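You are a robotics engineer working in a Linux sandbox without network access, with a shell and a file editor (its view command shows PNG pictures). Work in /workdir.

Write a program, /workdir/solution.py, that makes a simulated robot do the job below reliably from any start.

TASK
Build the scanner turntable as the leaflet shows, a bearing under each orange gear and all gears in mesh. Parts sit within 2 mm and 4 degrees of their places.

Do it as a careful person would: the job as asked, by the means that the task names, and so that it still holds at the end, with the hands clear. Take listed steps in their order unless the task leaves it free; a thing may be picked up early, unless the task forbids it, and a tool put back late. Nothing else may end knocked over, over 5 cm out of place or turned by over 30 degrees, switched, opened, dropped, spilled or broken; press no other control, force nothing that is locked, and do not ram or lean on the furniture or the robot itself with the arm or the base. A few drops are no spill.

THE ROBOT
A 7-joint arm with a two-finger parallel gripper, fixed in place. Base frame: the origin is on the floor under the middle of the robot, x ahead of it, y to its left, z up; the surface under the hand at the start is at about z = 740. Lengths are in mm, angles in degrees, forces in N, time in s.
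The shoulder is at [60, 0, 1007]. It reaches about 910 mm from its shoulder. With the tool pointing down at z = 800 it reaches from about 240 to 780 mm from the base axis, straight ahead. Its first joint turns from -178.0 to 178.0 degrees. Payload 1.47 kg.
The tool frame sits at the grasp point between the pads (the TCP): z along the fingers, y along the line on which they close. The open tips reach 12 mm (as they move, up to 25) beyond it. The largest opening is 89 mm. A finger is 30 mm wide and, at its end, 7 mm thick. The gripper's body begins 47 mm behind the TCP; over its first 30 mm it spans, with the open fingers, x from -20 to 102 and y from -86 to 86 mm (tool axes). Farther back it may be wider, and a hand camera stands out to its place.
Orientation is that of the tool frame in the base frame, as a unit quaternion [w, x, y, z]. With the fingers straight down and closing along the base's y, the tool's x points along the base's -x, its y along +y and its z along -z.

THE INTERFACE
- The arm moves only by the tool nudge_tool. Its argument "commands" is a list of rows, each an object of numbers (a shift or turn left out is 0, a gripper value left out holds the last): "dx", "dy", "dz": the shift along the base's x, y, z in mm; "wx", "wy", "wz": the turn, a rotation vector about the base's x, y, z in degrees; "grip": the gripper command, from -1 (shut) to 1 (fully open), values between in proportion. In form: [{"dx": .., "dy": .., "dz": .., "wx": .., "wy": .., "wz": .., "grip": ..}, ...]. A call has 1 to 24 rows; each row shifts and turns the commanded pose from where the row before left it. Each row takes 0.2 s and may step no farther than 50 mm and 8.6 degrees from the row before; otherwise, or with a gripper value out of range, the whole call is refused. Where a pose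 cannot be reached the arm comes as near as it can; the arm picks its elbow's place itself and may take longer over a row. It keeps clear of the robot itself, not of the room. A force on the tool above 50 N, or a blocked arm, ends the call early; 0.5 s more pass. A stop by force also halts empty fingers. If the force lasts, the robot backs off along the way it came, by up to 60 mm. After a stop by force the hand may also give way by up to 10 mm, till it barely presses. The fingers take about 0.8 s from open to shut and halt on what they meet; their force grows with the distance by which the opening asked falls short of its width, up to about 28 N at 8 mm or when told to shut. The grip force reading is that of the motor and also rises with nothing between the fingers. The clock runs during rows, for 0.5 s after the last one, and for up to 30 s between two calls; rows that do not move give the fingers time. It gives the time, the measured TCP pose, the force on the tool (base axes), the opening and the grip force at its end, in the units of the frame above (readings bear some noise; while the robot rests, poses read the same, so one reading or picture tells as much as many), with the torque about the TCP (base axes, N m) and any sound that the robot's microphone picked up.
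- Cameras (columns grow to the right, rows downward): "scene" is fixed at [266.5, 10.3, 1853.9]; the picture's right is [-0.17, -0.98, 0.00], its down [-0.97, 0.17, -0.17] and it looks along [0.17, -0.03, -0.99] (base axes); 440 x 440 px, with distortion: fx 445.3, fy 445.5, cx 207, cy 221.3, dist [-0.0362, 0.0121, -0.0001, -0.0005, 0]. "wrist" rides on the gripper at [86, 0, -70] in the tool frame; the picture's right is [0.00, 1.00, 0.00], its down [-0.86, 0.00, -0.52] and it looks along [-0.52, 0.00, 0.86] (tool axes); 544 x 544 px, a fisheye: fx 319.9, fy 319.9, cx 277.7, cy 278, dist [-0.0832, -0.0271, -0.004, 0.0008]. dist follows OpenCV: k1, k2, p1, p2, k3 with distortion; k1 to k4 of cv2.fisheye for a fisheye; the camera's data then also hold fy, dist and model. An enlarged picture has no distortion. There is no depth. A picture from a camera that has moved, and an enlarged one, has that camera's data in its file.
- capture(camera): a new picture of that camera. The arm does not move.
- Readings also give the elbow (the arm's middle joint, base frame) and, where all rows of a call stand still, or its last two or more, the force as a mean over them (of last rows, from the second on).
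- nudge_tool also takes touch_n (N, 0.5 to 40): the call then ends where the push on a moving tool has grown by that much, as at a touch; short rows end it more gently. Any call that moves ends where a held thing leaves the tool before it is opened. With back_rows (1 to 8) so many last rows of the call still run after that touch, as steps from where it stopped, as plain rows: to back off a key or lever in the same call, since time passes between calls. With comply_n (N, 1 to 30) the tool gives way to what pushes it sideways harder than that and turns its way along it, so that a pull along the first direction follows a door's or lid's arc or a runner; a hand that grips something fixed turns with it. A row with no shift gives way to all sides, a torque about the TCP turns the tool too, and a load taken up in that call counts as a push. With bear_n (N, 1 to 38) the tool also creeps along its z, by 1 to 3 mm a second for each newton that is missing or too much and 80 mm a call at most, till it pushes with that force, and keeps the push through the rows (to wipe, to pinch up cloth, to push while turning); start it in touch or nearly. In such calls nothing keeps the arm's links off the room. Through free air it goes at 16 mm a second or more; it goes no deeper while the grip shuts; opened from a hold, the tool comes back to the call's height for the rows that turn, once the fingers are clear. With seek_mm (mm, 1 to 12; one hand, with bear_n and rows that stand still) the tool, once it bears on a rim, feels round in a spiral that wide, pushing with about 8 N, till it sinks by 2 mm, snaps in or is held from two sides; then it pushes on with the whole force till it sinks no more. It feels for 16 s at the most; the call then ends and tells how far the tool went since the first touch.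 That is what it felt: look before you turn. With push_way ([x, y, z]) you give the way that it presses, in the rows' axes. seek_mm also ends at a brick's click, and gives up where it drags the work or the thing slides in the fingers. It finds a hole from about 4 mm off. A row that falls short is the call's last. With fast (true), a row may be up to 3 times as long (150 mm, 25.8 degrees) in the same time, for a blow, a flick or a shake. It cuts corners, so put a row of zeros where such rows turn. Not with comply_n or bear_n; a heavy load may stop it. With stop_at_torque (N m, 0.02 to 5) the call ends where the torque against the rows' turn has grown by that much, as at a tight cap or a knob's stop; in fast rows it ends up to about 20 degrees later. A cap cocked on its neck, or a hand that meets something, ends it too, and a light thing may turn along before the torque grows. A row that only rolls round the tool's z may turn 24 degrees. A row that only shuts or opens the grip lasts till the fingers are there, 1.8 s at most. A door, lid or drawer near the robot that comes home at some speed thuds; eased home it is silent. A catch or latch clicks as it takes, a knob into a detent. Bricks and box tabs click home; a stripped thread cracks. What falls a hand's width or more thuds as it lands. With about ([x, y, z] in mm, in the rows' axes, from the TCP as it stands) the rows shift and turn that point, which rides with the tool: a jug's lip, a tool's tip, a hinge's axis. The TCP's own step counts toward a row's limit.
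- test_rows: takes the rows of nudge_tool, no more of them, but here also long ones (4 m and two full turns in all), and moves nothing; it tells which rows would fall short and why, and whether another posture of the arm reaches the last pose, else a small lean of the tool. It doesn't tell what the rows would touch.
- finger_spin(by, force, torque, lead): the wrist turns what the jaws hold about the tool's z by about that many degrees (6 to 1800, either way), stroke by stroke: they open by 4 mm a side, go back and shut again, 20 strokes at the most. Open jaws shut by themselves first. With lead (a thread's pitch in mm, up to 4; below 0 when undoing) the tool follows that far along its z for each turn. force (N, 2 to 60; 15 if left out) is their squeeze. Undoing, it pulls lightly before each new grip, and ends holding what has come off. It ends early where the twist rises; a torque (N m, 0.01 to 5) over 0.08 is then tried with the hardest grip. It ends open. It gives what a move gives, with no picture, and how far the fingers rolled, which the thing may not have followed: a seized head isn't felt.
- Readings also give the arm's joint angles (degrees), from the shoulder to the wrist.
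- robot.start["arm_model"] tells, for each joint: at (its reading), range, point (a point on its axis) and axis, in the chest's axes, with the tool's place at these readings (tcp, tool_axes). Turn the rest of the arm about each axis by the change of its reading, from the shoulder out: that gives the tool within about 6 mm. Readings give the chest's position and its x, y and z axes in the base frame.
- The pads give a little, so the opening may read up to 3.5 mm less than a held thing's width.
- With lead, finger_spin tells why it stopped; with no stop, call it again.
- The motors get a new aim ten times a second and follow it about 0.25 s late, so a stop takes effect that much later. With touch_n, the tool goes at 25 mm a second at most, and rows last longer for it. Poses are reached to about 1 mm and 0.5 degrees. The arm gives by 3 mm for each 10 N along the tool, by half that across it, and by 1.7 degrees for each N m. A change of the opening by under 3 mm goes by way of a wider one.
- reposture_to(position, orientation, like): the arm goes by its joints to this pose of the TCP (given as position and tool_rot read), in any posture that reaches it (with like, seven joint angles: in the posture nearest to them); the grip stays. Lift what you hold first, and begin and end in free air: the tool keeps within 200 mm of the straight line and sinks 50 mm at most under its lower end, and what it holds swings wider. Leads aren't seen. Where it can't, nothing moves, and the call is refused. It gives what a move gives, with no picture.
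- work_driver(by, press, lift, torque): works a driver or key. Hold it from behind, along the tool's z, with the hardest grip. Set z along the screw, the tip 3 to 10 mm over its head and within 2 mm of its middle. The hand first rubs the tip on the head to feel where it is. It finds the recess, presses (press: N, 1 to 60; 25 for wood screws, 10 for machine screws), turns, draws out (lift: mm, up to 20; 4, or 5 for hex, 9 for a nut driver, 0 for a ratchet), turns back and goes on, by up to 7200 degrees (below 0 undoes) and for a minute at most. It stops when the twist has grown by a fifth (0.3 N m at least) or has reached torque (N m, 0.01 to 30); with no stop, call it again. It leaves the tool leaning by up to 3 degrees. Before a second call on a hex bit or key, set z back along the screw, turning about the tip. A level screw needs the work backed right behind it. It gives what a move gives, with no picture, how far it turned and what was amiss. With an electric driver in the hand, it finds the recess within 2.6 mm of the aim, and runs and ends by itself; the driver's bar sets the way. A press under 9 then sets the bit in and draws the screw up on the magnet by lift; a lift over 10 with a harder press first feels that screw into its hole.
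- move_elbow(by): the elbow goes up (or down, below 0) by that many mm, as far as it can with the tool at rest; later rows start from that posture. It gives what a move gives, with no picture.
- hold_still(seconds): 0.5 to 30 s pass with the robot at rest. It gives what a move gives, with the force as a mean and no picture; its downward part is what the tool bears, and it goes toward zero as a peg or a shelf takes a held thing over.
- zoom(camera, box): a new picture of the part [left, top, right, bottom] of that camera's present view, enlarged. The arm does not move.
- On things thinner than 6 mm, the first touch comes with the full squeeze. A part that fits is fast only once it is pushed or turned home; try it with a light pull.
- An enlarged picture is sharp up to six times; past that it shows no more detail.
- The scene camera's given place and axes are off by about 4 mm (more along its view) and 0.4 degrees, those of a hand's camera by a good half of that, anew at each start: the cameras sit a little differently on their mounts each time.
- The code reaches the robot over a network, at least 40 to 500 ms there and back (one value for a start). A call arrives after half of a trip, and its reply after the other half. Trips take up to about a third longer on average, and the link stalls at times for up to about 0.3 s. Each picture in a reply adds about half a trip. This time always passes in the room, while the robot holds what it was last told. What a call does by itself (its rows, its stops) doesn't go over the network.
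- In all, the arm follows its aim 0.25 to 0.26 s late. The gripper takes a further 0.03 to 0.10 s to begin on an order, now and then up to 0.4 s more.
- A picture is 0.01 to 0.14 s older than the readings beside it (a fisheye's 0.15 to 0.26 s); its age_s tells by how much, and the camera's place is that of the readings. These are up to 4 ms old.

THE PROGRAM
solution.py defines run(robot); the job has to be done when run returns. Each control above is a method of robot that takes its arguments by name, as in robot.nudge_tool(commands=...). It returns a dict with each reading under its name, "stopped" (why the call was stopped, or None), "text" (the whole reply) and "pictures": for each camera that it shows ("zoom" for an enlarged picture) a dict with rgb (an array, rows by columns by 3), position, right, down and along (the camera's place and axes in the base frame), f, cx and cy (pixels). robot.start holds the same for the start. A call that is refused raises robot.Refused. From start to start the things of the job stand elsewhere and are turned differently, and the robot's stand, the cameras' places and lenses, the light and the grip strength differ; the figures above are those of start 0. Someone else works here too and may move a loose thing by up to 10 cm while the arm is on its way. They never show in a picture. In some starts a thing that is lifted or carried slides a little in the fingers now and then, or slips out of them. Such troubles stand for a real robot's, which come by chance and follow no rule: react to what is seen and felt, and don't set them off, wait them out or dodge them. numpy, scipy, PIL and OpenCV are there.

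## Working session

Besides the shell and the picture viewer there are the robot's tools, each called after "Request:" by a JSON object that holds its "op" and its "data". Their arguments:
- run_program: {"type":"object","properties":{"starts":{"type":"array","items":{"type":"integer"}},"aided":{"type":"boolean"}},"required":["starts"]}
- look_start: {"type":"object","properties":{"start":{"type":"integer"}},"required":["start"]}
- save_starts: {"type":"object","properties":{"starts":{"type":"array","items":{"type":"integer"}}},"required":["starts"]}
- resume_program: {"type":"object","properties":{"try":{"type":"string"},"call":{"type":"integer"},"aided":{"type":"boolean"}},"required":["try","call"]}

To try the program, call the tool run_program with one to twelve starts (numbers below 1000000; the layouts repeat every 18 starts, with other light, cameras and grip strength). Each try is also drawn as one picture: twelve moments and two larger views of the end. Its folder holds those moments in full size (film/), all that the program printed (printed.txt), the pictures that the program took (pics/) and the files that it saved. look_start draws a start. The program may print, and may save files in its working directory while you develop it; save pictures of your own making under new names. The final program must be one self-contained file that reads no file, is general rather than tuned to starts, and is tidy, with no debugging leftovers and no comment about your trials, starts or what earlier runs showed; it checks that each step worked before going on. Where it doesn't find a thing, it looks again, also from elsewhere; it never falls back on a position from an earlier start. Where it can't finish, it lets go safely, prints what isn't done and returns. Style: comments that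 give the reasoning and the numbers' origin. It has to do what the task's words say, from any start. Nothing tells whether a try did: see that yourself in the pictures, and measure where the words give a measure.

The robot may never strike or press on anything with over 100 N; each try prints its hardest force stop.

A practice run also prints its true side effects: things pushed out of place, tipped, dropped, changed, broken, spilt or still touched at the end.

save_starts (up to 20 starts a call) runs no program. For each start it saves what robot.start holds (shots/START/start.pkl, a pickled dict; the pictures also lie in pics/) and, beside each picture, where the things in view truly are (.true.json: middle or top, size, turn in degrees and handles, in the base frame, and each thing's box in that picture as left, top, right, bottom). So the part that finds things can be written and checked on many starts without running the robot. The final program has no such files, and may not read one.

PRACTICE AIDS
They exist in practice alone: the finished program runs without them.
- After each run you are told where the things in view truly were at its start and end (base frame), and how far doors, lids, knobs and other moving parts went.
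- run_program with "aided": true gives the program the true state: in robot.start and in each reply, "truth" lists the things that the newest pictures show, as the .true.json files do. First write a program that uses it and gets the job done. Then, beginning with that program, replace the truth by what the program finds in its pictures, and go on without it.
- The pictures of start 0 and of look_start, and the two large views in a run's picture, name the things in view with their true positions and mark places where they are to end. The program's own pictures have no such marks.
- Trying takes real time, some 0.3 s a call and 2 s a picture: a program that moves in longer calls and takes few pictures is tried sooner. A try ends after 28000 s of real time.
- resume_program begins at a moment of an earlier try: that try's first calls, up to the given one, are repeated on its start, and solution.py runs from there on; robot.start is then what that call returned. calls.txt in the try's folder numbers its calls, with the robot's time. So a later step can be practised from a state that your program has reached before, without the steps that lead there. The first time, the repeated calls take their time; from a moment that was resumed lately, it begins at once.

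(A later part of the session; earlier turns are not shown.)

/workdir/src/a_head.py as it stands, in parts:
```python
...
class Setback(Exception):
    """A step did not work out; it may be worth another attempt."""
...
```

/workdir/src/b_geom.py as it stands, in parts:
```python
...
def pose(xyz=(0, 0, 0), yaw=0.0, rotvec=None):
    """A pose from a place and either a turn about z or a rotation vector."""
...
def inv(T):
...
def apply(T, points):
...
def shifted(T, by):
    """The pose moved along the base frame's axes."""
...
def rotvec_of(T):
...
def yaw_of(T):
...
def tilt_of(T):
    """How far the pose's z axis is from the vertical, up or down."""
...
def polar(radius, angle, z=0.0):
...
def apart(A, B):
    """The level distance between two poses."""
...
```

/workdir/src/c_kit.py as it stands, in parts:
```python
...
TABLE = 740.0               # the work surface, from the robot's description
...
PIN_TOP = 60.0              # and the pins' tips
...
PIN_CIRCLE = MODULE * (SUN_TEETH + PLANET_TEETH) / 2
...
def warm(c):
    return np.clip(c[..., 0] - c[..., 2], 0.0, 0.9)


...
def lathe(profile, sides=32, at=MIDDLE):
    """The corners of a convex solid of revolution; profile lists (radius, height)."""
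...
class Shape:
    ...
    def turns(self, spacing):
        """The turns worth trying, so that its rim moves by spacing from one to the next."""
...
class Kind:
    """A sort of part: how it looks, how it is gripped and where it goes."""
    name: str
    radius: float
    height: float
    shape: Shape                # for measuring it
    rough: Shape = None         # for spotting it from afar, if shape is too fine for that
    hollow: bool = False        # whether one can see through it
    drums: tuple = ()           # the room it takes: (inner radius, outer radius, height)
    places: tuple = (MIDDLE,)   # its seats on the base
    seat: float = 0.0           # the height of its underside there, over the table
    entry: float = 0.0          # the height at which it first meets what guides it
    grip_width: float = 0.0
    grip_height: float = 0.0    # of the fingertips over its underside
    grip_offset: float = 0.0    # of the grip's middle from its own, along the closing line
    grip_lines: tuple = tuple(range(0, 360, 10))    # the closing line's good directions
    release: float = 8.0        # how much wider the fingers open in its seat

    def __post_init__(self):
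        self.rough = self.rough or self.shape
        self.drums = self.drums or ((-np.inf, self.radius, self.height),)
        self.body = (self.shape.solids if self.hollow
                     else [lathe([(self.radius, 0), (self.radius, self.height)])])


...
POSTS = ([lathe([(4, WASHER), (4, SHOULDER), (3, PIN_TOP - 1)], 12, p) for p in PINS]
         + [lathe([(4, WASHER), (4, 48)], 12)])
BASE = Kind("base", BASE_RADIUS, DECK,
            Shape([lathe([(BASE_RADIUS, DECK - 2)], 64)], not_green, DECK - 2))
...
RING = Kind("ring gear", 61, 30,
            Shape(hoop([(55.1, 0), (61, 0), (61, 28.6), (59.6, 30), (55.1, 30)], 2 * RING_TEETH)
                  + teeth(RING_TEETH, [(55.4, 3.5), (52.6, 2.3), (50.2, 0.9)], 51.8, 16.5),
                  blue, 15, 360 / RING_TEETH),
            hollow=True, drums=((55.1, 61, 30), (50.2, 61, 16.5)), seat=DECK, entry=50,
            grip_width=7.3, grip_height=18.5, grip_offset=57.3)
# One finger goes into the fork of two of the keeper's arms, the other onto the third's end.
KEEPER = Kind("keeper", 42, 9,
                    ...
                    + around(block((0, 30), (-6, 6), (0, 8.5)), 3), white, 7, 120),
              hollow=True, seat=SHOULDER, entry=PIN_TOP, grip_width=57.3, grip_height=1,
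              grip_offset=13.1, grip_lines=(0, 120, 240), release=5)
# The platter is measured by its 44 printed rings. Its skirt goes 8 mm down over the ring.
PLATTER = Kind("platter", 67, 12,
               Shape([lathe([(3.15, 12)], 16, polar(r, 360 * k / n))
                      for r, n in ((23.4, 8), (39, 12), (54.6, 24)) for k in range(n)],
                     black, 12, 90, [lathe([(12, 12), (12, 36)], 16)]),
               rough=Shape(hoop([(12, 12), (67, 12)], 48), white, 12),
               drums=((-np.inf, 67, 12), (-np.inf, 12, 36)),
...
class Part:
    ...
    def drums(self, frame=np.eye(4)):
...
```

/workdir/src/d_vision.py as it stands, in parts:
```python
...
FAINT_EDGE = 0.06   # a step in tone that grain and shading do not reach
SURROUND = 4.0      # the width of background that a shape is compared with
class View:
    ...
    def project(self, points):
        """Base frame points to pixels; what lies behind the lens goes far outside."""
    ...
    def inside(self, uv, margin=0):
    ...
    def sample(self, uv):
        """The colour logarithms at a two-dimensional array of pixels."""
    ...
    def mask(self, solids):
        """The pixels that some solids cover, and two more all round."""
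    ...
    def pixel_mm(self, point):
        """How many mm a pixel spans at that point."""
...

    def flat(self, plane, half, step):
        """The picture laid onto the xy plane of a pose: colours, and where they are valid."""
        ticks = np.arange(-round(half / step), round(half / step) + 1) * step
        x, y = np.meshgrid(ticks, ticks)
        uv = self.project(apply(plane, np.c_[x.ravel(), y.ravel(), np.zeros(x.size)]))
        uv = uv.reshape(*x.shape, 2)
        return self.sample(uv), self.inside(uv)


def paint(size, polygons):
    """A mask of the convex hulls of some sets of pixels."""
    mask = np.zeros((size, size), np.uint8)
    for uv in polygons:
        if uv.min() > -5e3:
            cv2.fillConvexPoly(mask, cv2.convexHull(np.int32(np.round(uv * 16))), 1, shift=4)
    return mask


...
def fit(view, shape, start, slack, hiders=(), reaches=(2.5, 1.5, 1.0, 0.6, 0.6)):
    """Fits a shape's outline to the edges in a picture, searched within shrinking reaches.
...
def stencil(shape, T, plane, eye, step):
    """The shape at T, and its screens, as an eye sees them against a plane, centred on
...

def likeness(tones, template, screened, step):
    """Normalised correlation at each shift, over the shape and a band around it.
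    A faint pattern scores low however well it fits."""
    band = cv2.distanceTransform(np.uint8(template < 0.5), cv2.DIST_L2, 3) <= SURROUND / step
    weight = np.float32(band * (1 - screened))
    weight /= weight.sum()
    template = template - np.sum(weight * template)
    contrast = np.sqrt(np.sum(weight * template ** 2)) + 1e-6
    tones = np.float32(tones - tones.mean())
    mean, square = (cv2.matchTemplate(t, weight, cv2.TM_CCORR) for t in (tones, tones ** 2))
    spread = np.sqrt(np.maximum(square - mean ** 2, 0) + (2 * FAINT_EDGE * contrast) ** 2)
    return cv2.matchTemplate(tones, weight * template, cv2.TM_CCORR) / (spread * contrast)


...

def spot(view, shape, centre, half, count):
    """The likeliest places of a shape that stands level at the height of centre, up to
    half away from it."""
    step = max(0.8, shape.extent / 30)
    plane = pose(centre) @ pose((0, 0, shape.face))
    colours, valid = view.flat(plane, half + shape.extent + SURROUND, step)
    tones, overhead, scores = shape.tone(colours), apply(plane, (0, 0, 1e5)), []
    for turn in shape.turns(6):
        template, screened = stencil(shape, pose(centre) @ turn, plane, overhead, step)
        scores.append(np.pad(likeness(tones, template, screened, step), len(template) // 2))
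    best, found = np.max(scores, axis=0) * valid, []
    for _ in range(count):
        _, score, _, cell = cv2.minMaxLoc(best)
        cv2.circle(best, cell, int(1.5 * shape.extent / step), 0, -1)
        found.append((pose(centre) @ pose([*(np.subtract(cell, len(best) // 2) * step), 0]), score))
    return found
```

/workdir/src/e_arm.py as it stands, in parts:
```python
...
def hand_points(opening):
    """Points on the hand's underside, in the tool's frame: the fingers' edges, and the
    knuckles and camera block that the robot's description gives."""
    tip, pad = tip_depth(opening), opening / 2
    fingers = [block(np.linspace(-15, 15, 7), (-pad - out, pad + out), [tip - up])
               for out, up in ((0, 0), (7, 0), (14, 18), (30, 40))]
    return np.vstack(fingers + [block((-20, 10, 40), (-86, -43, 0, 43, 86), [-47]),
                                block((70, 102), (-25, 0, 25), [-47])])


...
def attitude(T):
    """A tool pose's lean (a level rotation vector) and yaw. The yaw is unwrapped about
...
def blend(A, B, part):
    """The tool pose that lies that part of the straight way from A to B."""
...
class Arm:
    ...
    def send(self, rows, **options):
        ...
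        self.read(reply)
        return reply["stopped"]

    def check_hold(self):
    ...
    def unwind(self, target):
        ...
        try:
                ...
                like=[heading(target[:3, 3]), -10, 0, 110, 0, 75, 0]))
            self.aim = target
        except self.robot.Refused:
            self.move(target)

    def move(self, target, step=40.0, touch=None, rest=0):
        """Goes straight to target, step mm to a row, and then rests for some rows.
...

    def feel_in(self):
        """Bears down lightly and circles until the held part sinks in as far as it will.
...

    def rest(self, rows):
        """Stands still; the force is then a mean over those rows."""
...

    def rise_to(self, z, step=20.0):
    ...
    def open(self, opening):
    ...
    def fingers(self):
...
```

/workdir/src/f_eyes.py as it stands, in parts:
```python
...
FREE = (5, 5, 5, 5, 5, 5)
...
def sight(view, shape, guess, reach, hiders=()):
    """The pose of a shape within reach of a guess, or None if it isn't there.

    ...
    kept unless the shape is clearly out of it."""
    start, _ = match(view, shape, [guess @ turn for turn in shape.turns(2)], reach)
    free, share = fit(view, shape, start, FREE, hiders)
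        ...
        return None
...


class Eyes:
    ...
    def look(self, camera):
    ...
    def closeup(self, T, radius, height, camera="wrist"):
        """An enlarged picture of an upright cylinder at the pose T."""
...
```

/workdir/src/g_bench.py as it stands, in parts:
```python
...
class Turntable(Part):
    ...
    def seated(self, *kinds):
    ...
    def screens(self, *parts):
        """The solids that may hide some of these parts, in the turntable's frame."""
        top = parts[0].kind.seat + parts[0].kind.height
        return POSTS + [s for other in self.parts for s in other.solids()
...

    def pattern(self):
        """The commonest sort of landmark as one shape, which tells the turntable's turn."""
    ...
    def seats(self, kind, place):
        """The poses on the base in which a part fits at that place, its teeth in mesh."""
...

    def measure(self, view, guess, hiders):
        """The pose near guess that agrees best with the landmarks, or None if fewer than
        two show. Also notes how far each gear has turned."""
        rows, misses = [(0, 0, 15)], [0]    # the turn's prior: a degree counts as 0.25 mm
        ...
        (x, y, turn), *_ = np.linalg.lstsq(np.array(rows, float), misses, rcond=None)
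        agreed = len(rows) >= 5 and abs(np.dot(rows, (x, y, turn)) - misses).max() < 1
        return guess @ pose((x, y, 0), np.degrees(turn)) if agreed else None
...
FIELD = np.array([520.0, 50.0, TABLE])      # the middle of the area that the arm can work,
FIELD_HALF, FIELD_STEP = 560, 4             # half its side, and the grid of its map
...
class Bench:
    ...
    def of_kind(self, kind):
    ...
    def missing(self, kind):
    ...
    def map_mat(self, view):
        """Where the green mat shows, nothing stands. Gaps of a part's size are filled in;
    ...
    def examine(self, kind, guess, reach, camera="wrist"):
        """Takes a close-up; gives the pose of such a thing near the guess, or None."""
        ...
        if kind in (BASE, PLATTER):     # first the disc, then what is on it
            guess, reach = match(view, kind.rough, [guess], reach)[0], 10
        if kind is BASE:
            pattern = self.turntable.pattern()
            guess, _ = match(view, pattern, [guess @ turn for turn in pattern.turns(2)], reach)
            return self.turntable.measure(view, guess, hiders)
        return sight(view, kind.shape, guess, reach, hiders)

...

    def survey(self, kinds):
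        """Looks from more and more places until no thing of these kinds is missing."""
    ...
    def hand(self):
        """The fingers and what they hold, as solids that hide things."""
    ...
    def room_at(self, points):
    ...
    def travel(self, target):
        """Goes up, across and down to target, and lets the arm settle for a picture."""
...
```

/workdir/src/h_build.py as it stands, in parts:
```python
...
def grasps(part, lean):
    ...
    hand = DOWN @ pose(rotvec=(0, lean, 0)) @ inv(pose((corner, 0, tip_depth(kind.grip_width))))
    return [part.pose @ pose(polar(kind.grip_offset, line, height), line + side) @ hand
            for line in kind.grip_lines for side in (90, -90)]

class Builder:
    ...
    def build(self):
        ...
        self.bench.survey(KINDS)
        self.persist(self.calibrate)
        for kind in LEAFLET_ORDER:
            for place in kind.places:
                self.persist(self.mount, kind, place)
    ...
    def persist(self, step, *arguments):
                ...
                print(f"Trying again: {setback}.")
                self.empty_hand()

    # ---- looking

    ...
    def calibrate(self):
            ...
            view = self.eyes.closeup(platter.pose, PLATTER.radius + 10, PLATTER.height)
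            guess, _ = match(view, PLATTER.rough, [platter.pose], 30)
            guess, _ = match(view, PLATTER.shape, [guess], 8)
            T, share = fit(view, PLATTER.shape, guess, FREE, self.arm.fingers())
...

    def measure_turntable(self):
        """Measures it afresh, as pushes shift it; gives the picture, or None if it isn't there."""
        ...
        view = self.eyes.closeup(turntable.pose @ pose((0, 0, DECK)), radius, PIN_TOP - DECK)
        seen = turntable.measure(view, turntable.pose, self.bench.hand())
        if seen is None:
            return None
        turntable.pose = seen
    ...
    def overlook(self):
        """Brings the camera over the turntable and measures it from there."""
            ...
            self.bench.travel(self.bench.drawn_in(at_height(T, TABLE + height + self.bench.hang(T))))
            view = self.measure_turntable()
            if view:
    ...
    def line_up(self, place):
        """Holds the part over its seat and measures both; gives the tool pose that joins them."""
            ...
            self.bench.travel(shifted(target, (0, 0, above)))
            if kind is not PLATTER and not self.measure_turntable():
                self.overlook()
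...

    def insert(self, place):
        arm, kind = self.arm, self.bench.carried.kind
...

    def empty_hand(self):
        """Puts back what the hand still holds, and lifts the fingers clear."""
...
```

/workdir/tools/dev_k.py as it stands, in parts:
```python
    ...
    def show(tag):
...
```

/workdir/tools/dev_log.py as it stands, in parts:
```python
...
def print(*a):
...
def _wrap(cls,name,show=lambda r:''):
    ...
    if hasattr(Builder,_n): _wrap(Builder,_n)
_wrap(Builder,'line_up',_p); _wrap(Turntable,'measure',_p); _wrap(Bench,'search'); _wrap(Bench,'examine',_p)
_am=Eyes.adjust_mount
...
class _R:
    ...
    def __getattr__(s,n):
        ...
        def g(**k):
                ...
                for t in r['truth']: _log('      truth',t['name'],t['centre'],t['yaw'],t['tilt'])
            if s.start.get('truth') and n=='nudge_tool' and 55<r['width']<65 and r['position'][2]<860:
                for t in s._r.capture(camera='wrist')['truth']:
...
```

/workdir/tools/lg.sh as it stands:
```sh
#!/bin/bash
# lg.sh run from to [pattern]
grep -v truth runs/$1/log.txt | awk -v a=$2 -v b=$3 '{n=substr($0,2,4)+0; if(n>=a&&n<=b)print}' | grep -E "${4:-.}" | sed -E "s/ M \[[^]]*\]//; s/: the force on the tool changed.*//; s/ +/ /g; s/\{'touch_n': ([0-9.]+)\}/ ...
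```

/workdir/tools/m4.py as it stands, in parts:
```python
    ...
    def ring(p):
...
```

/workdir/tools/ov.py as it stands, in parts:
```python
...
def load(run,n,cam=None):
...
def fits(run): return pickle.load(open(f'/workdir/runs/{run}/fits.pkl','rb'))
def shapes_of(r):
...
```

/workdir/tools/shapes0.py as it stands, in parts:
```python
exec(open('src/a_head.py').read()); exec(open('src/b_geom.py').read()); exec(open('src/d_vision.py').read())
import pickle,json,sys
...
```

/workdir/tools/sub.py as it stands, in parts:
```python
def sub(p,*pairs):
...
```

```bash
cd /workdir && tools/lg.sh 014_start16 65 65; tools/lg.sh 014_start15 0 135 'fit.* F |measure |fit [0-9]+ white' | tail -62 | awk '{printf "%s %s %s %s %s %s | ", $4,$5,$(NF-4),$(NF-2),$(NF-1),$NF; if(NR%3==0)print ""}'
```

```text
[ 65 86] > measure 
[ 65 86] fit 65 bearing L (647.95,63.72,775.50) y-118.4 t0.0 0.00 #56
[ 65 86] fit 65 white L (698.07,94.76,775.50) y-118.3 t0.0 1.00 #57
[ 65 86] fit 65 white L (646.30,122.15,775.50) y-118.4 t0.0 0.00 #58
[ 65 86] fit 65 white L (663.99,93.41,776.00) y-118.4 t0.0 0.00 #59
[ 65 86] < measure None
[ 65 86] > overlook
fit 15 (563.59,-235.31,737.35) t3.7 0.66 #23 | fit 16 (525.92,-78.02,737.31) t6.7 0.56 #24 | fit 17 (516.06,9.24,737.14) t6.6 0.56 #25 | 
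> measure [ 22] > measure | fit 20 (635.30,30.97,775.50) t0.0 1.00 #26 | fit 20 (693.94,24.99,775.50) t0.0 0.89 #27 | 
fit 20 (669.48,78.64,775.50) t0.0 0.79 #28 | fit 20 (666.17,44.91,776.00) t0.0 0.98 #29 | < measure < (666.22,44.88,740.00) y-155.6 t0.0 | 
fit 22 (700.80,-138.74,743.11) t0.1 1.00 #30 | fit 24 (700.06,-139.77,743.16) t0.1 1.00 #31 | fit 26 (701.20,-140.42,743.01) t0.1 1.00 #32 | 
fit 28 (701.97,-139.43,742.77) t0.1 1.00 #33 | fit 32 (576.81,158.89,740.00) t0.2 1.00 #34 | > measure [ 56] > measure | 
fit 38 (636.33,31.83,775.50) t0.0 1.00 #36 | fit 38 (694.35,26.07,775.50) t0.0 1.00 #37 | fit 38 (670.36,79.18,775.50) t0.0 0.95 #38 | 
fit 38 (666.93,45.63,776.00) t0.0 0.99 #39 | < measure < (666.99,45.67,740.00) y-155.7 t0.0 | fit 39 (635.24,32.59,813.96) t0.5 1.00 #40 | 
> measure [ 70] > measure | fit 46 (694.14,25.98,775.50) t0.0 0.91 #43 | fit 46 (670.09,79.32,775.50) t0.0 0.87 #44 | 
fit 46 (666.67,45.68,776.00) t0.0 0.99 #45 | < measure < (666.77,45.66,740.00) y-155.6 t0.0 | fit 46 (636.17,31.58,775.30) t0.7 1.00 #46 | 
fit 50 (431.27,50.10,740.15) t0.3 1.00 #48 | > measure [ 84] > measure | fit 56 (694.26,25.74,775.50) t0.0 1.00 #51 | 
fit 56 (670.20,78.87,775.50) t0.0 0.92 #52 | fit 56 (666.79,45.38,776.00) t0.0 0.96 #53 | < measure < (666.82,45.35,740.00) y-155.7 t0.0 | 
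fit 57 (693.64,25.52,813.44) t0.4 1.00 #54 | > measure [ 109] > measure | fit 66 (667.78,79.60,775.50) t0.0 0.82 #58 | 
fit 66 (663.84,46.01,776.00) t0.0 0.98 #59 | < measure < (663.96,45.98,740.00) y-156.6 t0.0 | fit 66 (691.21,25.56,774.69) t1.9 1.00 #60 | 
fit 70 (634.13,239.74,740.03) t0.3 1.00 #62 | > measure [ 123] > measure | fit 76 (668.11,79.88,775.50) t0.0 1.00 #66 | 
fit 76 (664.23,46.50,776.00) t0.0 1.00 #67 | < measure < (664.18,46.34,740.00) y-156.8 t0.0 | fit 77 (667.62,77.81,813.31) t0.5 1.00 #68 | 
> measure [ 137] > measure | fit 84 (664.06,46.26,776.00) t0.0 0.99 #73 | < measure < (664.22,46.19,740.00) y-156.8 t0.0 | 
fit 84 (668.13,80.07,775.05) t2.3 1.00 #74 | fit 88 (528.20,101.88,740.53) t0.9 0.79 #76 | > measure [ 150] > measure | 
fit 94 (664.29,46.27,776.00) t0.0 1.00 #81 | < measure < (664.20,46.23,740.00) y-156.8 t0.0 | fit 95 (664.55,46.84,814.36) t1.2 0.59 #82 | 
measure  [104 166] > measure  166] > measure | measure (664.18,47.09,740.00) < (664.18,47.09,740.00) y-156.7 t0.0 | 104 sun (664.48,47.10,777.65) t0.8 0.68 #91 | 
110 planet (519.76,13.41,739.91) t0.6 0.93 #93 | measure  [118 182] > measure  182] > measure | measure (664.11,46.96,740.00) < (664.11,46.96,740.00) y-156.7 t0.0 | 
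119 planet (628.71,34.78,812.53) t8.2 0.27 #102 | 130 planet (519.82,14.10,739.91) t0.5 0.94 #103 | 
```

```bash
cd /workdir && python3 tools/ov.py 014_start15 3 520 24 76 82 91 93 102
```

```text
(no output)
```

View /workdir/view/m.png

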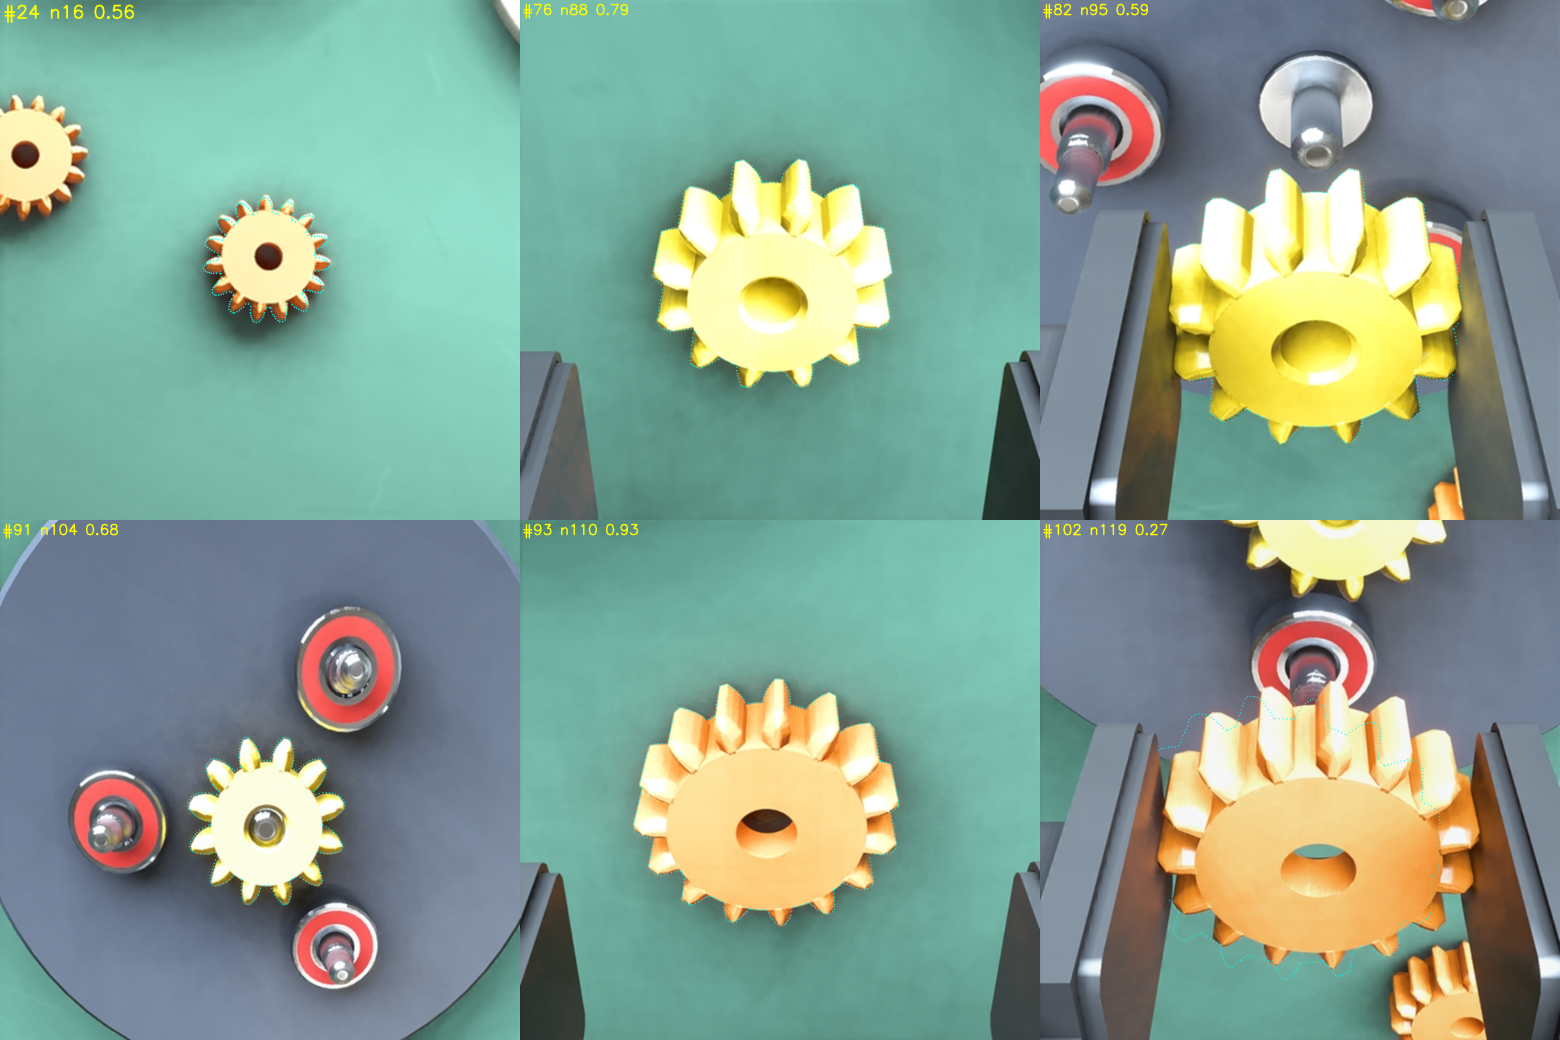

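```bash
cd /workdir && tools/lg.sh 014_start0 24 56 'nudge|PRINT|< '; grep -E 'truth ball' runs/014_start0/log.txt | awk '{print $2,$7,$8,$9,$10,$11}' | sed -n 20,60p | tr '\n' ';'
```

```text
[ 24 35] nudge 6 [512.9, -319.3, 838.2] F [-1.2, 0.2, -0.6] w 38.1 j7 -114.5 
[ 25 36] nudge 4 [512.7, -319.2, 791.9] F [-0.4, -0.5, -0.3] w 38.1 j7 -112.6 
[ 26 36] < examine (511.97,-324.44,740.00) y-0.5 t0.0
[ 27 38] nudge 3 [512.1, -324.4, 780.5] F [-0.5, 0.5, -0.6] w 38.1 j7 -112.3 
[ 28 40] nudge 5 t4 [512.9, -324.0, 767.0] F [0.5, -0.1, 0.3] w 38.1 j7 -111.7 
[ 29 41] nudge 1 [512.8, -324.0, 766.8] F [-0.4, 0.1, 0.6] w 21.2 j7 -111.7 
[ 30 43] nudge 3 [511.6, -324.1, 841.2] F [0.9, -0.1, -0.1] w 21.2 j7 -114.0 
[ 31 46] nudge 15 [591.4, 52.6, 841.5] F [-0.2, 0.4, 0.5] w 0.0 j7 1.1 stopped in row 15: the held thing left the tool; the commanded pose is now the measured one 
[ 32 48] nudge 3 [591.3, 52.3, 841.5] F [-0.2, 0.0, -0.3] w 0.0 j7 1.1 
[ 32 48] PRINT Looking where it fell: the part slipped out of the fingers.
[ 33 49] nudge 1 [591.3, 52.3, 841.5] F [-1.5, -0.5, 0.5] w 7.7 j7 1.1 
[ 34 50] nudge 1 [590.8, 52.3, 850.5] F [0.3, -0.1, 0.4] w 7.7 j7 0.7 
[ 35 52] nudge 6 [512.9, 15.9, 884.9] F [0.9, 0.5, -0.5] w 7.7 j7 -7.0 
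[ 36 52] < measure None
[ 38 52] < measure (570.12,20.04,740.00) y58.0 t0.0
[ 38 52] < examine (570.12,20.04,740.00) y58.0 t0.0
[ 39 55] nudge 3 [511.3, 9.6, 885.9] F [0.2, 0.1, -0.4] w 7.7 j7 -8.1 
[ 40 55] < measure (569.60,20.36,740.00) y58.0 t0.0
[ 40 55] PRINT Trying again: the bearing is not in its seat.
[ 41 57] nudge 1 [511.3, 9.7, 885.9] F [0.2, -0.3, -0.5] w 37.8 j7 -8.6 
[ 42 59] nudge 4 [428.0, -18.4, 838.6] F [1.1, 0.0, 0.2] w 37.8 j7 -6.4 
[ 43 60] nudge 4 [428.9, -18.3, 793.2] F [-0.1, -0.2, -1.3] w 37.8 j7 -2.5 
[ 44 60] < examine None
[ 46 60] < examine (468.88,-52.11,740.00) y-0.1 t0.0
[ 46 60] PRINT Trying again: the bearing is not where it was.
[ 47 64] nudge 6 [429.1, -19.0, 850.1] F [1.1, 0.2, 0.1] w 37.8 j7 -6.9 
[ 48 65] nudge 2 [468.5, -52.9, 838.4] F [-0.1, -0.3, -0.6] w 37.8 j7 3.5 
[ 49 66] nudge 4 [469.5, -52.0, 792.9] F [0.1, -0.4, 0.1] w 37.8 j7 6.9 
[ 50 66] < examine (469.25,-52.29,740.00) y-0.0 t0.0
[ 51 68] nudge 3 [469.3, -52.2, 780.4] F [-0.6, -1.0, -0.2] w 37.8 j7 7.5 
[ 52 70] nudge 5 t4 [469.5, -52.1, 766.4] F [0.4, 0.4, 1.4] w 37.8 j7 8.8 
[ 53 71] nudge 1 [469.5, -52.1, 766.7] F [0.4, 1.3, 0.9] w 22.1 j7 8.8 
[ 54 73] nudge 3 [469.5, -53.0, 841.1] F [0.1, 0.6, -0.4] w 22.1 j7 2.9 
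[ 55 75] nudge 8 [587.8, 48.1, 840.0] F [0.6, -0.4, -0.5] w 22.1 j7 1.9 
[ 56 75] < measure (569.75,20.54,740.00) y58.0 t0.0
10 [511.0, -325.0, 743.0] 72.0 0;10 [425.0, -25.0, 743.0] -30.0 0;11 [507.0, 290.0, 743.0] 14.0 0;11 [511.0, -325.0, 743.0] 72.0 0;11 [425.0, -25.0, 743.0] -30.0 0;12 [507.0, 290.0, 743.0] 14.0 0;12 [511.0, -325.0, 743.0] 72.0 0;12 [425.0, -25.0, 743.0] -30.0 0;13 [507.0, 290.0, 743.0] 14.0 0;13 [511.0, -325.0, 743.0] 72.0 0;13 [425.0, -25.0, 743.0] -30.0 0;14 [507.0, 290.0, 743.0] 14.0 0;14 [511.0, -325.0, 743.0] 72.0 0;14 [425.0, -25.0, 743.0] -30.0 0;16 [507.0, 290.0, 743.0] 14.0 0;16 [511.0, -325.0, 743.0] 72.0 0;16 [425.0, -25.0, 743.0] -30.0 0;18 [507.0, 290.0, 743.0] 14.0 0;18 [511.0, -325.0, 743.0] 72.0 0;18 [425.0, -25.0, 743.0] -30.0 0;20 [507.0, 290.0, 743.0] 14.0 0;20 [511.0, -325.0, 743.0] 72.0 0;20 [425.0, -25.0, 743.0] -30.0 0;22 [507.0, 290.0, 743.0] 14.0 0;22 [511.0, -325.0, 743.0] 72.0 0;22 [425.0, -25.0, 743.0] -30.0 0;26 [507.0, 290.0, 743.0] 14.0 0;26 [511.0, -325.0, 743.0] 72.0 0;26 [425.0, -25.0, 743.0] -30.0 0;36 [507.0, 290.0, 743.0] 14.0 0;36 [616.0, 21.0, 777.0] 139.0 180;36 [425.0, -25.0, 743.0] -30.0 0;38 [507.0, 290.0, 743.0] 14.0 0;38 [616.0, 21.0, 777.0] 139.0 180;38 [425.0, -25.0, 743.0] -30.0 0;40 [507.0, 290.0, 743.0] 14.0 0;40 [616.0, 21.0, 777.0] 139.0 180;40 [425.0, -25.0, 743.0] -30.0 0;44 [507.0, 290.0, 743.0] 14.0 0;44 [616.0, 21.0, 777.0] 139.0 180;44 [468.0, -53.0, 743.0] -40.0 0;
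```

```bash
cd /workdir && python3 - <<'E'
import sys; sys.path.insert(0,'tools')
from sub import sub
sub('c_kit.py',
('''    return np.clip(c[..., 0] - c[..., 2], 0.0, 0.9)
''','''    burnt = 2.7 * (c[..., 0] - np.log(190))     # in a glare the gears burn out to white
    return np.clip(np.maximum(c[..., 0] - c[..., 2], burnt), 0.0, 0.9)
'''),
(('    grip_offset: float','    release: float'),'''    grip_offset: float = 0.0    # of the grip's middle from its own,
    grip_lines: tuple = tuple(range(0, 360, 10))    # in one of these directions,
    grip_turns: tuple = (90, -90)                   # with the camera turned this far from it
'''),
('''# One finger goes into the fork of two of the keeper's arms, the other onto the third's end.''',
 '''# The keeper is pinched across one boss: a finger beyond a boss would rub on the ring.'''),
('''grip_width=57.3, grip_height=1,
              grip_offset=13.1, grip_lines=(0, 120, 240), release=5)''','''grip_width=16, grip_height=1.5,
              grip_offset=PIN_CIRCLE - 3, grip_lines=(0, 120, 240), grip_turns=(180,), release=6)'''))
sub('d_vision.py',
(('    def flat(','def paint('),'''    def flat(self, plane, half, step, hidden=None):
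        """The picture laid onto the xy plane of a pose: colours, and where they are valid."""
        ticks = np.arange(-round(half / step), round(half / step) + 1) * step
        x, y = np.meshgrid(ticks, ticks)
        uv = self.project(apply(plane, np.c_[x.ravel(), y.ravel(), np.zeros(x.size)]))
        uv = np.float32(uv).reshape(*x.shape, 2)
        valid = self.inside(uv)
        if hidden is not None:
            valid &= cv2.remap(hidden, uv, None, cv2.INTER_NEAREST) == 0
        return self.sample(uv), valid


'''),
(('def likeness(','def spot('),'''def likeness(tones, valid, template, screened, step):
    """Normalised correlation at each shift, over what is valid of the shape and a band
    around it. A faint or mostly hidden pattern scores low however well it fits."""
    band = cv2.distanceTransform(np.uint8(template < 0.5), cv2.DIST_L2, 3) <= SURROUND / step
    weight = band * (1 - screened) / np.sum(band * (1 - screened))
    tones = tones - tones.mean()

    def total(of_picture, of_template):
        return cv2.matchTemplate(np.float32(valid * of_picture), np.float32(weight * of_template),
                                 cv2.TM_CCORR)

    seen = np.maximum(total(1, 1), 0.01)
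    tone, fill = total(tones, 1) / seen, total(1, template) / seen
    contrast = np.maximum(total(1, template ** 2) / seen - fill ** 2, 0.02)
    spread = np.maximum(total(tones ** 2, 1) / seen - tone ** 2, 0) + 4 * FAINT_EDGE ** 2 * contrast
    return (total(tones, template) / seen - tone * fill) / np.sqrt(spread * contrast) * np.minimum(2 * seen, 1)


def match(view, shape, guesses, reach, hiders=()):
    """Slides each guessed pose up to reach in the first one's plane; gives the likeliest."""
    step = max(0.3 + shape.extent / 150, view.pixel_mm(guesses[0][:3, 3]))
    plane, spare = guesses[0] @ pose((0, 0, shape.face)), int(reach / step) + 1
    hidden, found = view.mask(hiders), []
    for T in guesses:
        template, screened = stencil(shape, T, plane, view.pose[:3, 3], step)
        colours, valid = view.flat(plane, (len(template) // 2 + spare) * step, step, hidden)
        scores = likeness(shape.tone(colours), valid, template, screened, step)
        _, score, _, (col, row) = cv2.minMaxLoc(scores)
        found.append((shifted(T, plane[:3, :2] @ [col - spare, row - spare] * step), score))
    return max(found, key=lambda f: f[1])[0]


'''),
('likeness(tones, template, screened, step), len','likeness(tones, valid, template, screened, step), len'))
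sub('f_eyes.py',('start, _ = match(view, shape, [guess @ turn for turn in shape.turns(2)], reach)','start = match(view, shape, [guess @ turn for turn in shape.turns(2)], reach, hiders)'))
sub('e_arm.py',
('((0, 0), (7, 0), (14, 18), (30, 40))','((0, 0), (7, 0), (11, 10), (14, 18), (30, 40))'),
(('    def move(self','        self.aim = target\n        if stopped:'),'''    def follow(self, path, touch):
        """Sends the tool along some poses, a row to each; tells why it stopped, if it did."""
        rows = [dict(zip(("dx", "dy", "dz", "wx", "wy", "wz"),
                         map(float, [*(b - a)[:3, 3], *rotvec_of(b @ inv(a))])))
                for a, b in zip([self.aim, *path], path)]
        options = {"touch_n": touch} if touch else {}
        stopped = None
        while rows and not stopped:
            stopped, rows = self.send(rows[:24], **options), rows[24:]
        return stopped

    def move(self, target, step=40.0, touch=None, rest=0):
        """Goes straight to target, step mm to a row, and then rests for some rows.
        With touch it stops at a push of that many N, and tells whether it did."""
        origin = self.aim
        begin, end = (np.r_[T[:3, 3], attitude(T)] for T in (origin, target))
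        way = end - begin
        count = int(np.ceil(max(np.linalg.norm(way[:3]) / step, np.linalg.norm(way[3:]) / 8, 1)))
        stopped = self.follow([blend(origin, target, min(k / count, 1))
                               for k in range(1, count + rest + 1)], touch)
'''),
(('    def feel_in(','    def rest('),'''    def wiggle(self, radius):
        """Bears down (2.5 mm of the arm's give is 8 N) and goes once round a small circle,
        which frees a part that has caught on a chamfer."""
        pressed = shifted(self.aim, (0, 0, -2.5))
        circle = [shifted(pressed, polar(radius, angle)) for angle in range(0, 361, 45)]
        stopped = self.follow([pressed, *circle, pressed], touch=25)
        self.aim = self.pose if stopped else pressed
        self.check_hold()

'''))
sub('g_bench.py',
('''    def measure(self, view, guess, hiders):
        """The pose near guess that agrees best with the landmarks, or None if fewer than
        two show.''','''    def measure(self, view, guess, hiders, needed=2):
        """The pose near guess that agrees best with the landmarks, or None if too few of
        them show.'''),
('len(rows) >= 5','len(rows) > 2 * needed'),
('guess, reach = match(view, kind.rough, [guess], reach)[0], 10','guess, reach = match(view, kind.rough, [guess], reach, hiders), 10'),
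('guess, _ = match(view, pattern, [guess @ turn for turn in pattern.turns(2)], reach)','guess = match(view, pattern, [guess @ turn for turn in pattern.turns(2)], reach, hiders)'),
(('        return sight(view, kind.shape, guess, reach, hiders)','    def survey('),'''        T = sight(view, kind.shape, guess, reach, hiders)
        # Nothing is thin enough to prop a part up by so little; the scene camera's depth is vaguer.
        if T is not None and T[2, 3] < TABLE + (2.5 if camera == "wrist" else 12):
            return pose((*T[:2, 3], TABLE), yaw_of(T))
        return T

    def search(self, camera, kinds):
        """Looks for missing things of these kinds in one picture: on the table, and on top
        of the larger things, where a part may have fallen."""
        view = self.eyes.look(camera)
        if camera == "scene":
            self.map_mat(view)

        def new(kind, T):
            known = [(part.kind, part.pose) for part in self.lying] + [
                (part.kind, base.pose @ part.pose) for base in self.of_kind(BASE) for part in base.parts]
            uv = view.project([apply(at, (0, 0, k.shape.face)) for k, at in [(kind, T), *known]])
            return np.all(np.linalg.norm(uv[1:] - uv[0], axis=1) * view.pixel_mm(T[:3, 3]) > 12)

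        for kind in filter(self.missing, kinds):
            tops = [((x, y, top), outer) for part in self.lying if kind is not BASE
                    for x, y, _, outer, top in part.drums() if outer > 50]
            spots = spot(view, kind.rough, FIELD, FIELD_HALF, 8)
            spots += [s for middle, half in tops for s in spot(view, kind.rough, middle, half, 5)]
            failures = 0
            for guess, score in sorted(spots, key=lambda s: -s[1]):
                if not self.missing(kind) or score < 0.3 or failures == 5:
                    break
                if new(kind, guess) and self.room_at(guess[:3, 3]) > -100:
                    T = self.examine(kind, guess, 12, camera)
                    if T is None or not new(kind, T):
                        failures += 1
                    elif kind is BASE:
                        self.turntable.pose = T
                        self.lying.append(self.turntable)
                    else:
                        self.lying.append(Part(kind, T))

'''))
sub('h_build.py',
('''    return [part.pose @ pose(polar(kind.grip_offset, line, height), line + side) @ hand
            for line in kind.grip_lines for side in (90, -90)]''','''    return [part.pose @ pose(polar(kind.grip_offset, line, height), line + turn) @ hand
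            for line in kind.grip_lines for turn in kind.grip_turns]'''),
('guess, _ = match(view, PLATTER.rough','guess = match(view, PLATTER.rough'),('guess, _ = match(view, PLATTER.shape','guess = match(view, PLATTER.shape'),
('def measure_turntable(self):','def measure_turntable(self, needed):'),
('self.bench.hand())\n        if seen is None:\n            return None','self.bench.hand(), needed)\n        if seen is None:\n            return None'),
('view = self.measure_turntable()','view = self.measure_turntable(needed=2)'),
('not self.measure_turntable():','not self.measure_turntable(needed=1):'),
('''        self.persist(self.calibrate)
''','''        self.persist(self.calibrate)
        self.persist(self.overlook)
'''),
('''        self.empty_hand()
        self.inspect(kind, place)
''','''        if not self.persist(self.inspect, kind, place):
            raise Setback(f"the {kind.name} is not in its seat")
'''),
(('    def insert(','    def empty_hand('),'''    def lower(self, target):
        """Feels the part down to target; tells whether it got there."""
        for radius in (0, 1, 1, 1.6, 2.2):
            if radius:
                self.arm.wiggle(radius)
            self.arm.move(shifted(target, (0, 0, -1)), 1.2, touch=6)
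            if self.arm.pose[2, 3] < target[2, 3] + 2:      # any hold-up is 4 mm or more
                return True
        return False

    def insert(self, place):
        arm, kind = self.arm, self.bench.carried.kind
        for _ in range(3):
            target = self.line_up(place)
            entry = shifted(target, (0, 0, kind.entry - kind.seat + 3))
            self.bench.travel(shifted(target, (0, 0, max(PIN_TOP, kind.entry) - kind.seat + 7)))
            if not arm.move(entry, 4, touch=4) and self.lower(target):
                arm.open(arm.opening + kind.release)
                return
            arm.rise_to(entry[2, 3], 5)
        raise Setback(f"the {kind.name} does not go down into its seat")

    def inspect(self, kind, place):
        """Tells whether such a part now sits in that seat, and if so enters it as seated."""
        self.empty_hand()
        turntable = self.turntable
        part = Part(kind, turntable.seats(kind, place)[0])
        turntable.parts.append(part)        # for now, so that what it covers isn't looked for
        try:
            view = (self.eyes.closeup(turntable.pose @ part.pose, kind.radius, kind.height)
                    if kind is PLATTER else self.overlook())
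        finally:
            turntable.parts.remove(part)
        seat, rim = turntable.pose @ part.pose, lathe([(kind.radius, 0)], 8)
        screens = [apply(turntable.pose, s) for s in turntable.screens(part)]
        seen = sight(view, kind.shape, seat, 3, self.arm.fingers() + screens)
        if seen is None or apart(seen, seat) > 2 or np.max(apply(inv(seat) @ seen, rim)[:, 2]) > 2.5:
            return False
        seen = inv(turntable.pose) @ seen
        part.pose = pose((*(seen if kind is RING else part.pose)[:2, 3], kind.seat), yaw_of(seen))
        turntable.parts.append(part)
        return True

'''))
sub('g_bench.py',
(('        top = parts[0].kind.seat + parts[0].kind.height','    def pattern('),'''        face = parts[0].kind.seat + parts[0].kind.shape.face
        solids = POSTS + [s for other in self.parts if other not in parts for s in other.solids()]
        return [s for s in solids if s[:, 2].max() > face]

'''))
sub('/workdir/tools/dev_log.py',(("            if s.start.get('truth') and n=='nudge_tool'","            return r\n        return g"),''),
("_wrap(Builder,'line_up',_p);","_wrap(Arm,'wiggle'); _wrap(Builder,'line_up',_p);"))
E
bash tools/build.sh tools/dev_log.py; cat > tools/refit.py <<'E'
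import sys; sys.path.insert(0,'tools')
from ov import *
def P(T): return 'None' if T is None else f'({T[0,3]:.2f},{T[1,3]:.2f},{T[2,3]:.2f}) y{yaw_of(T):.1f} t{tilt_of(T):.1f}'
run=sys.argv[1]; F=fits(run)
for i in sys.argv[2:]:
    r=F[int(i)]; v=load(run,r['n'],r['cam']); s=shapes_of(r)[0]
    st=match(v,s,[r['start']@t for t in s.turns(2)],12,r['hiders']); T,sh=fit(v,s,st,FREE,r['hiders'])
    print(i,P(r['T']),round(r['share'],2),'->',P(T),round(sh,2))
E
python3 tools/refit.py 014_start15 24 76 82 91 93 102;  python3 tools/refit.py 011_start0 68 74 135 195 233 273 329
```

```text
24 (525.92,-78.02,737.31) y6.8 t6.7 0.56 -> (525.73,-78.31,737.73) y6.5 t1.6 0.87
76 (528.20,101.88,740.53) y6.3 t0.9 0.79 -> (527.84,101.82,740.17) y6.1 t0.1 0.99
82 (664.55,46.84,814.36) y-22.0 t1.2 0.59 -> (664.45,46.85,814.38) y-21.9 t0.5 0.89
91 (664.48,47.10,777.65) y-172.0 t0.8 0.68 -> (664.00,46.97,775.92) y-171.9 t0.2 0.87
93 (519.76,13.41,739.91) y-8.5 t0.6 0.93 -> (519.18,13.44,739.21) y-8.5 t0.1 0.99
102 (628.71,34.78,812.53) y19.6 t8.2 0.27 -> (633.90,33.60,814.10) y23.5 t0.4 0.96
68 (416.22,178.52,739.18) y12.8 t0.2 0.95 -> (417.16,179.07,740.54) y12.9 t0.0 0.97
74 (569.05,19.25,814.49) y12.6 t0.1 0.88 -> (570.12,19.83,815.81) y12.8 t0.5 0.93
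135 (587.30,47.00,812.59) y68.6 t0.2 0.89 -> (587.60,47.38,813.11) y68.5 t0.2 0.91
195 (588.89,-10.19,813.48) y46.5 t0.5 0.94 -> (588.58,-9.50,814.28) y46.4 t0.4 0.96
233 (571.44,20.60,813.56) y-63.8 t0.4 0.74 -> (571.44,20.60,813.57) y-63.8 t0.4 0.74
273 (572.31,21.17,814.06) y-61.6 t0.6 0.96 -> (572.31,21.17,814.06) y-61.6 t0.6 0.96
329 (577.30,32.41,814.18) y45.2 t0.4 1.0 -> (577.30,32.41,814.18) y45.2 t0.4 1.0
```

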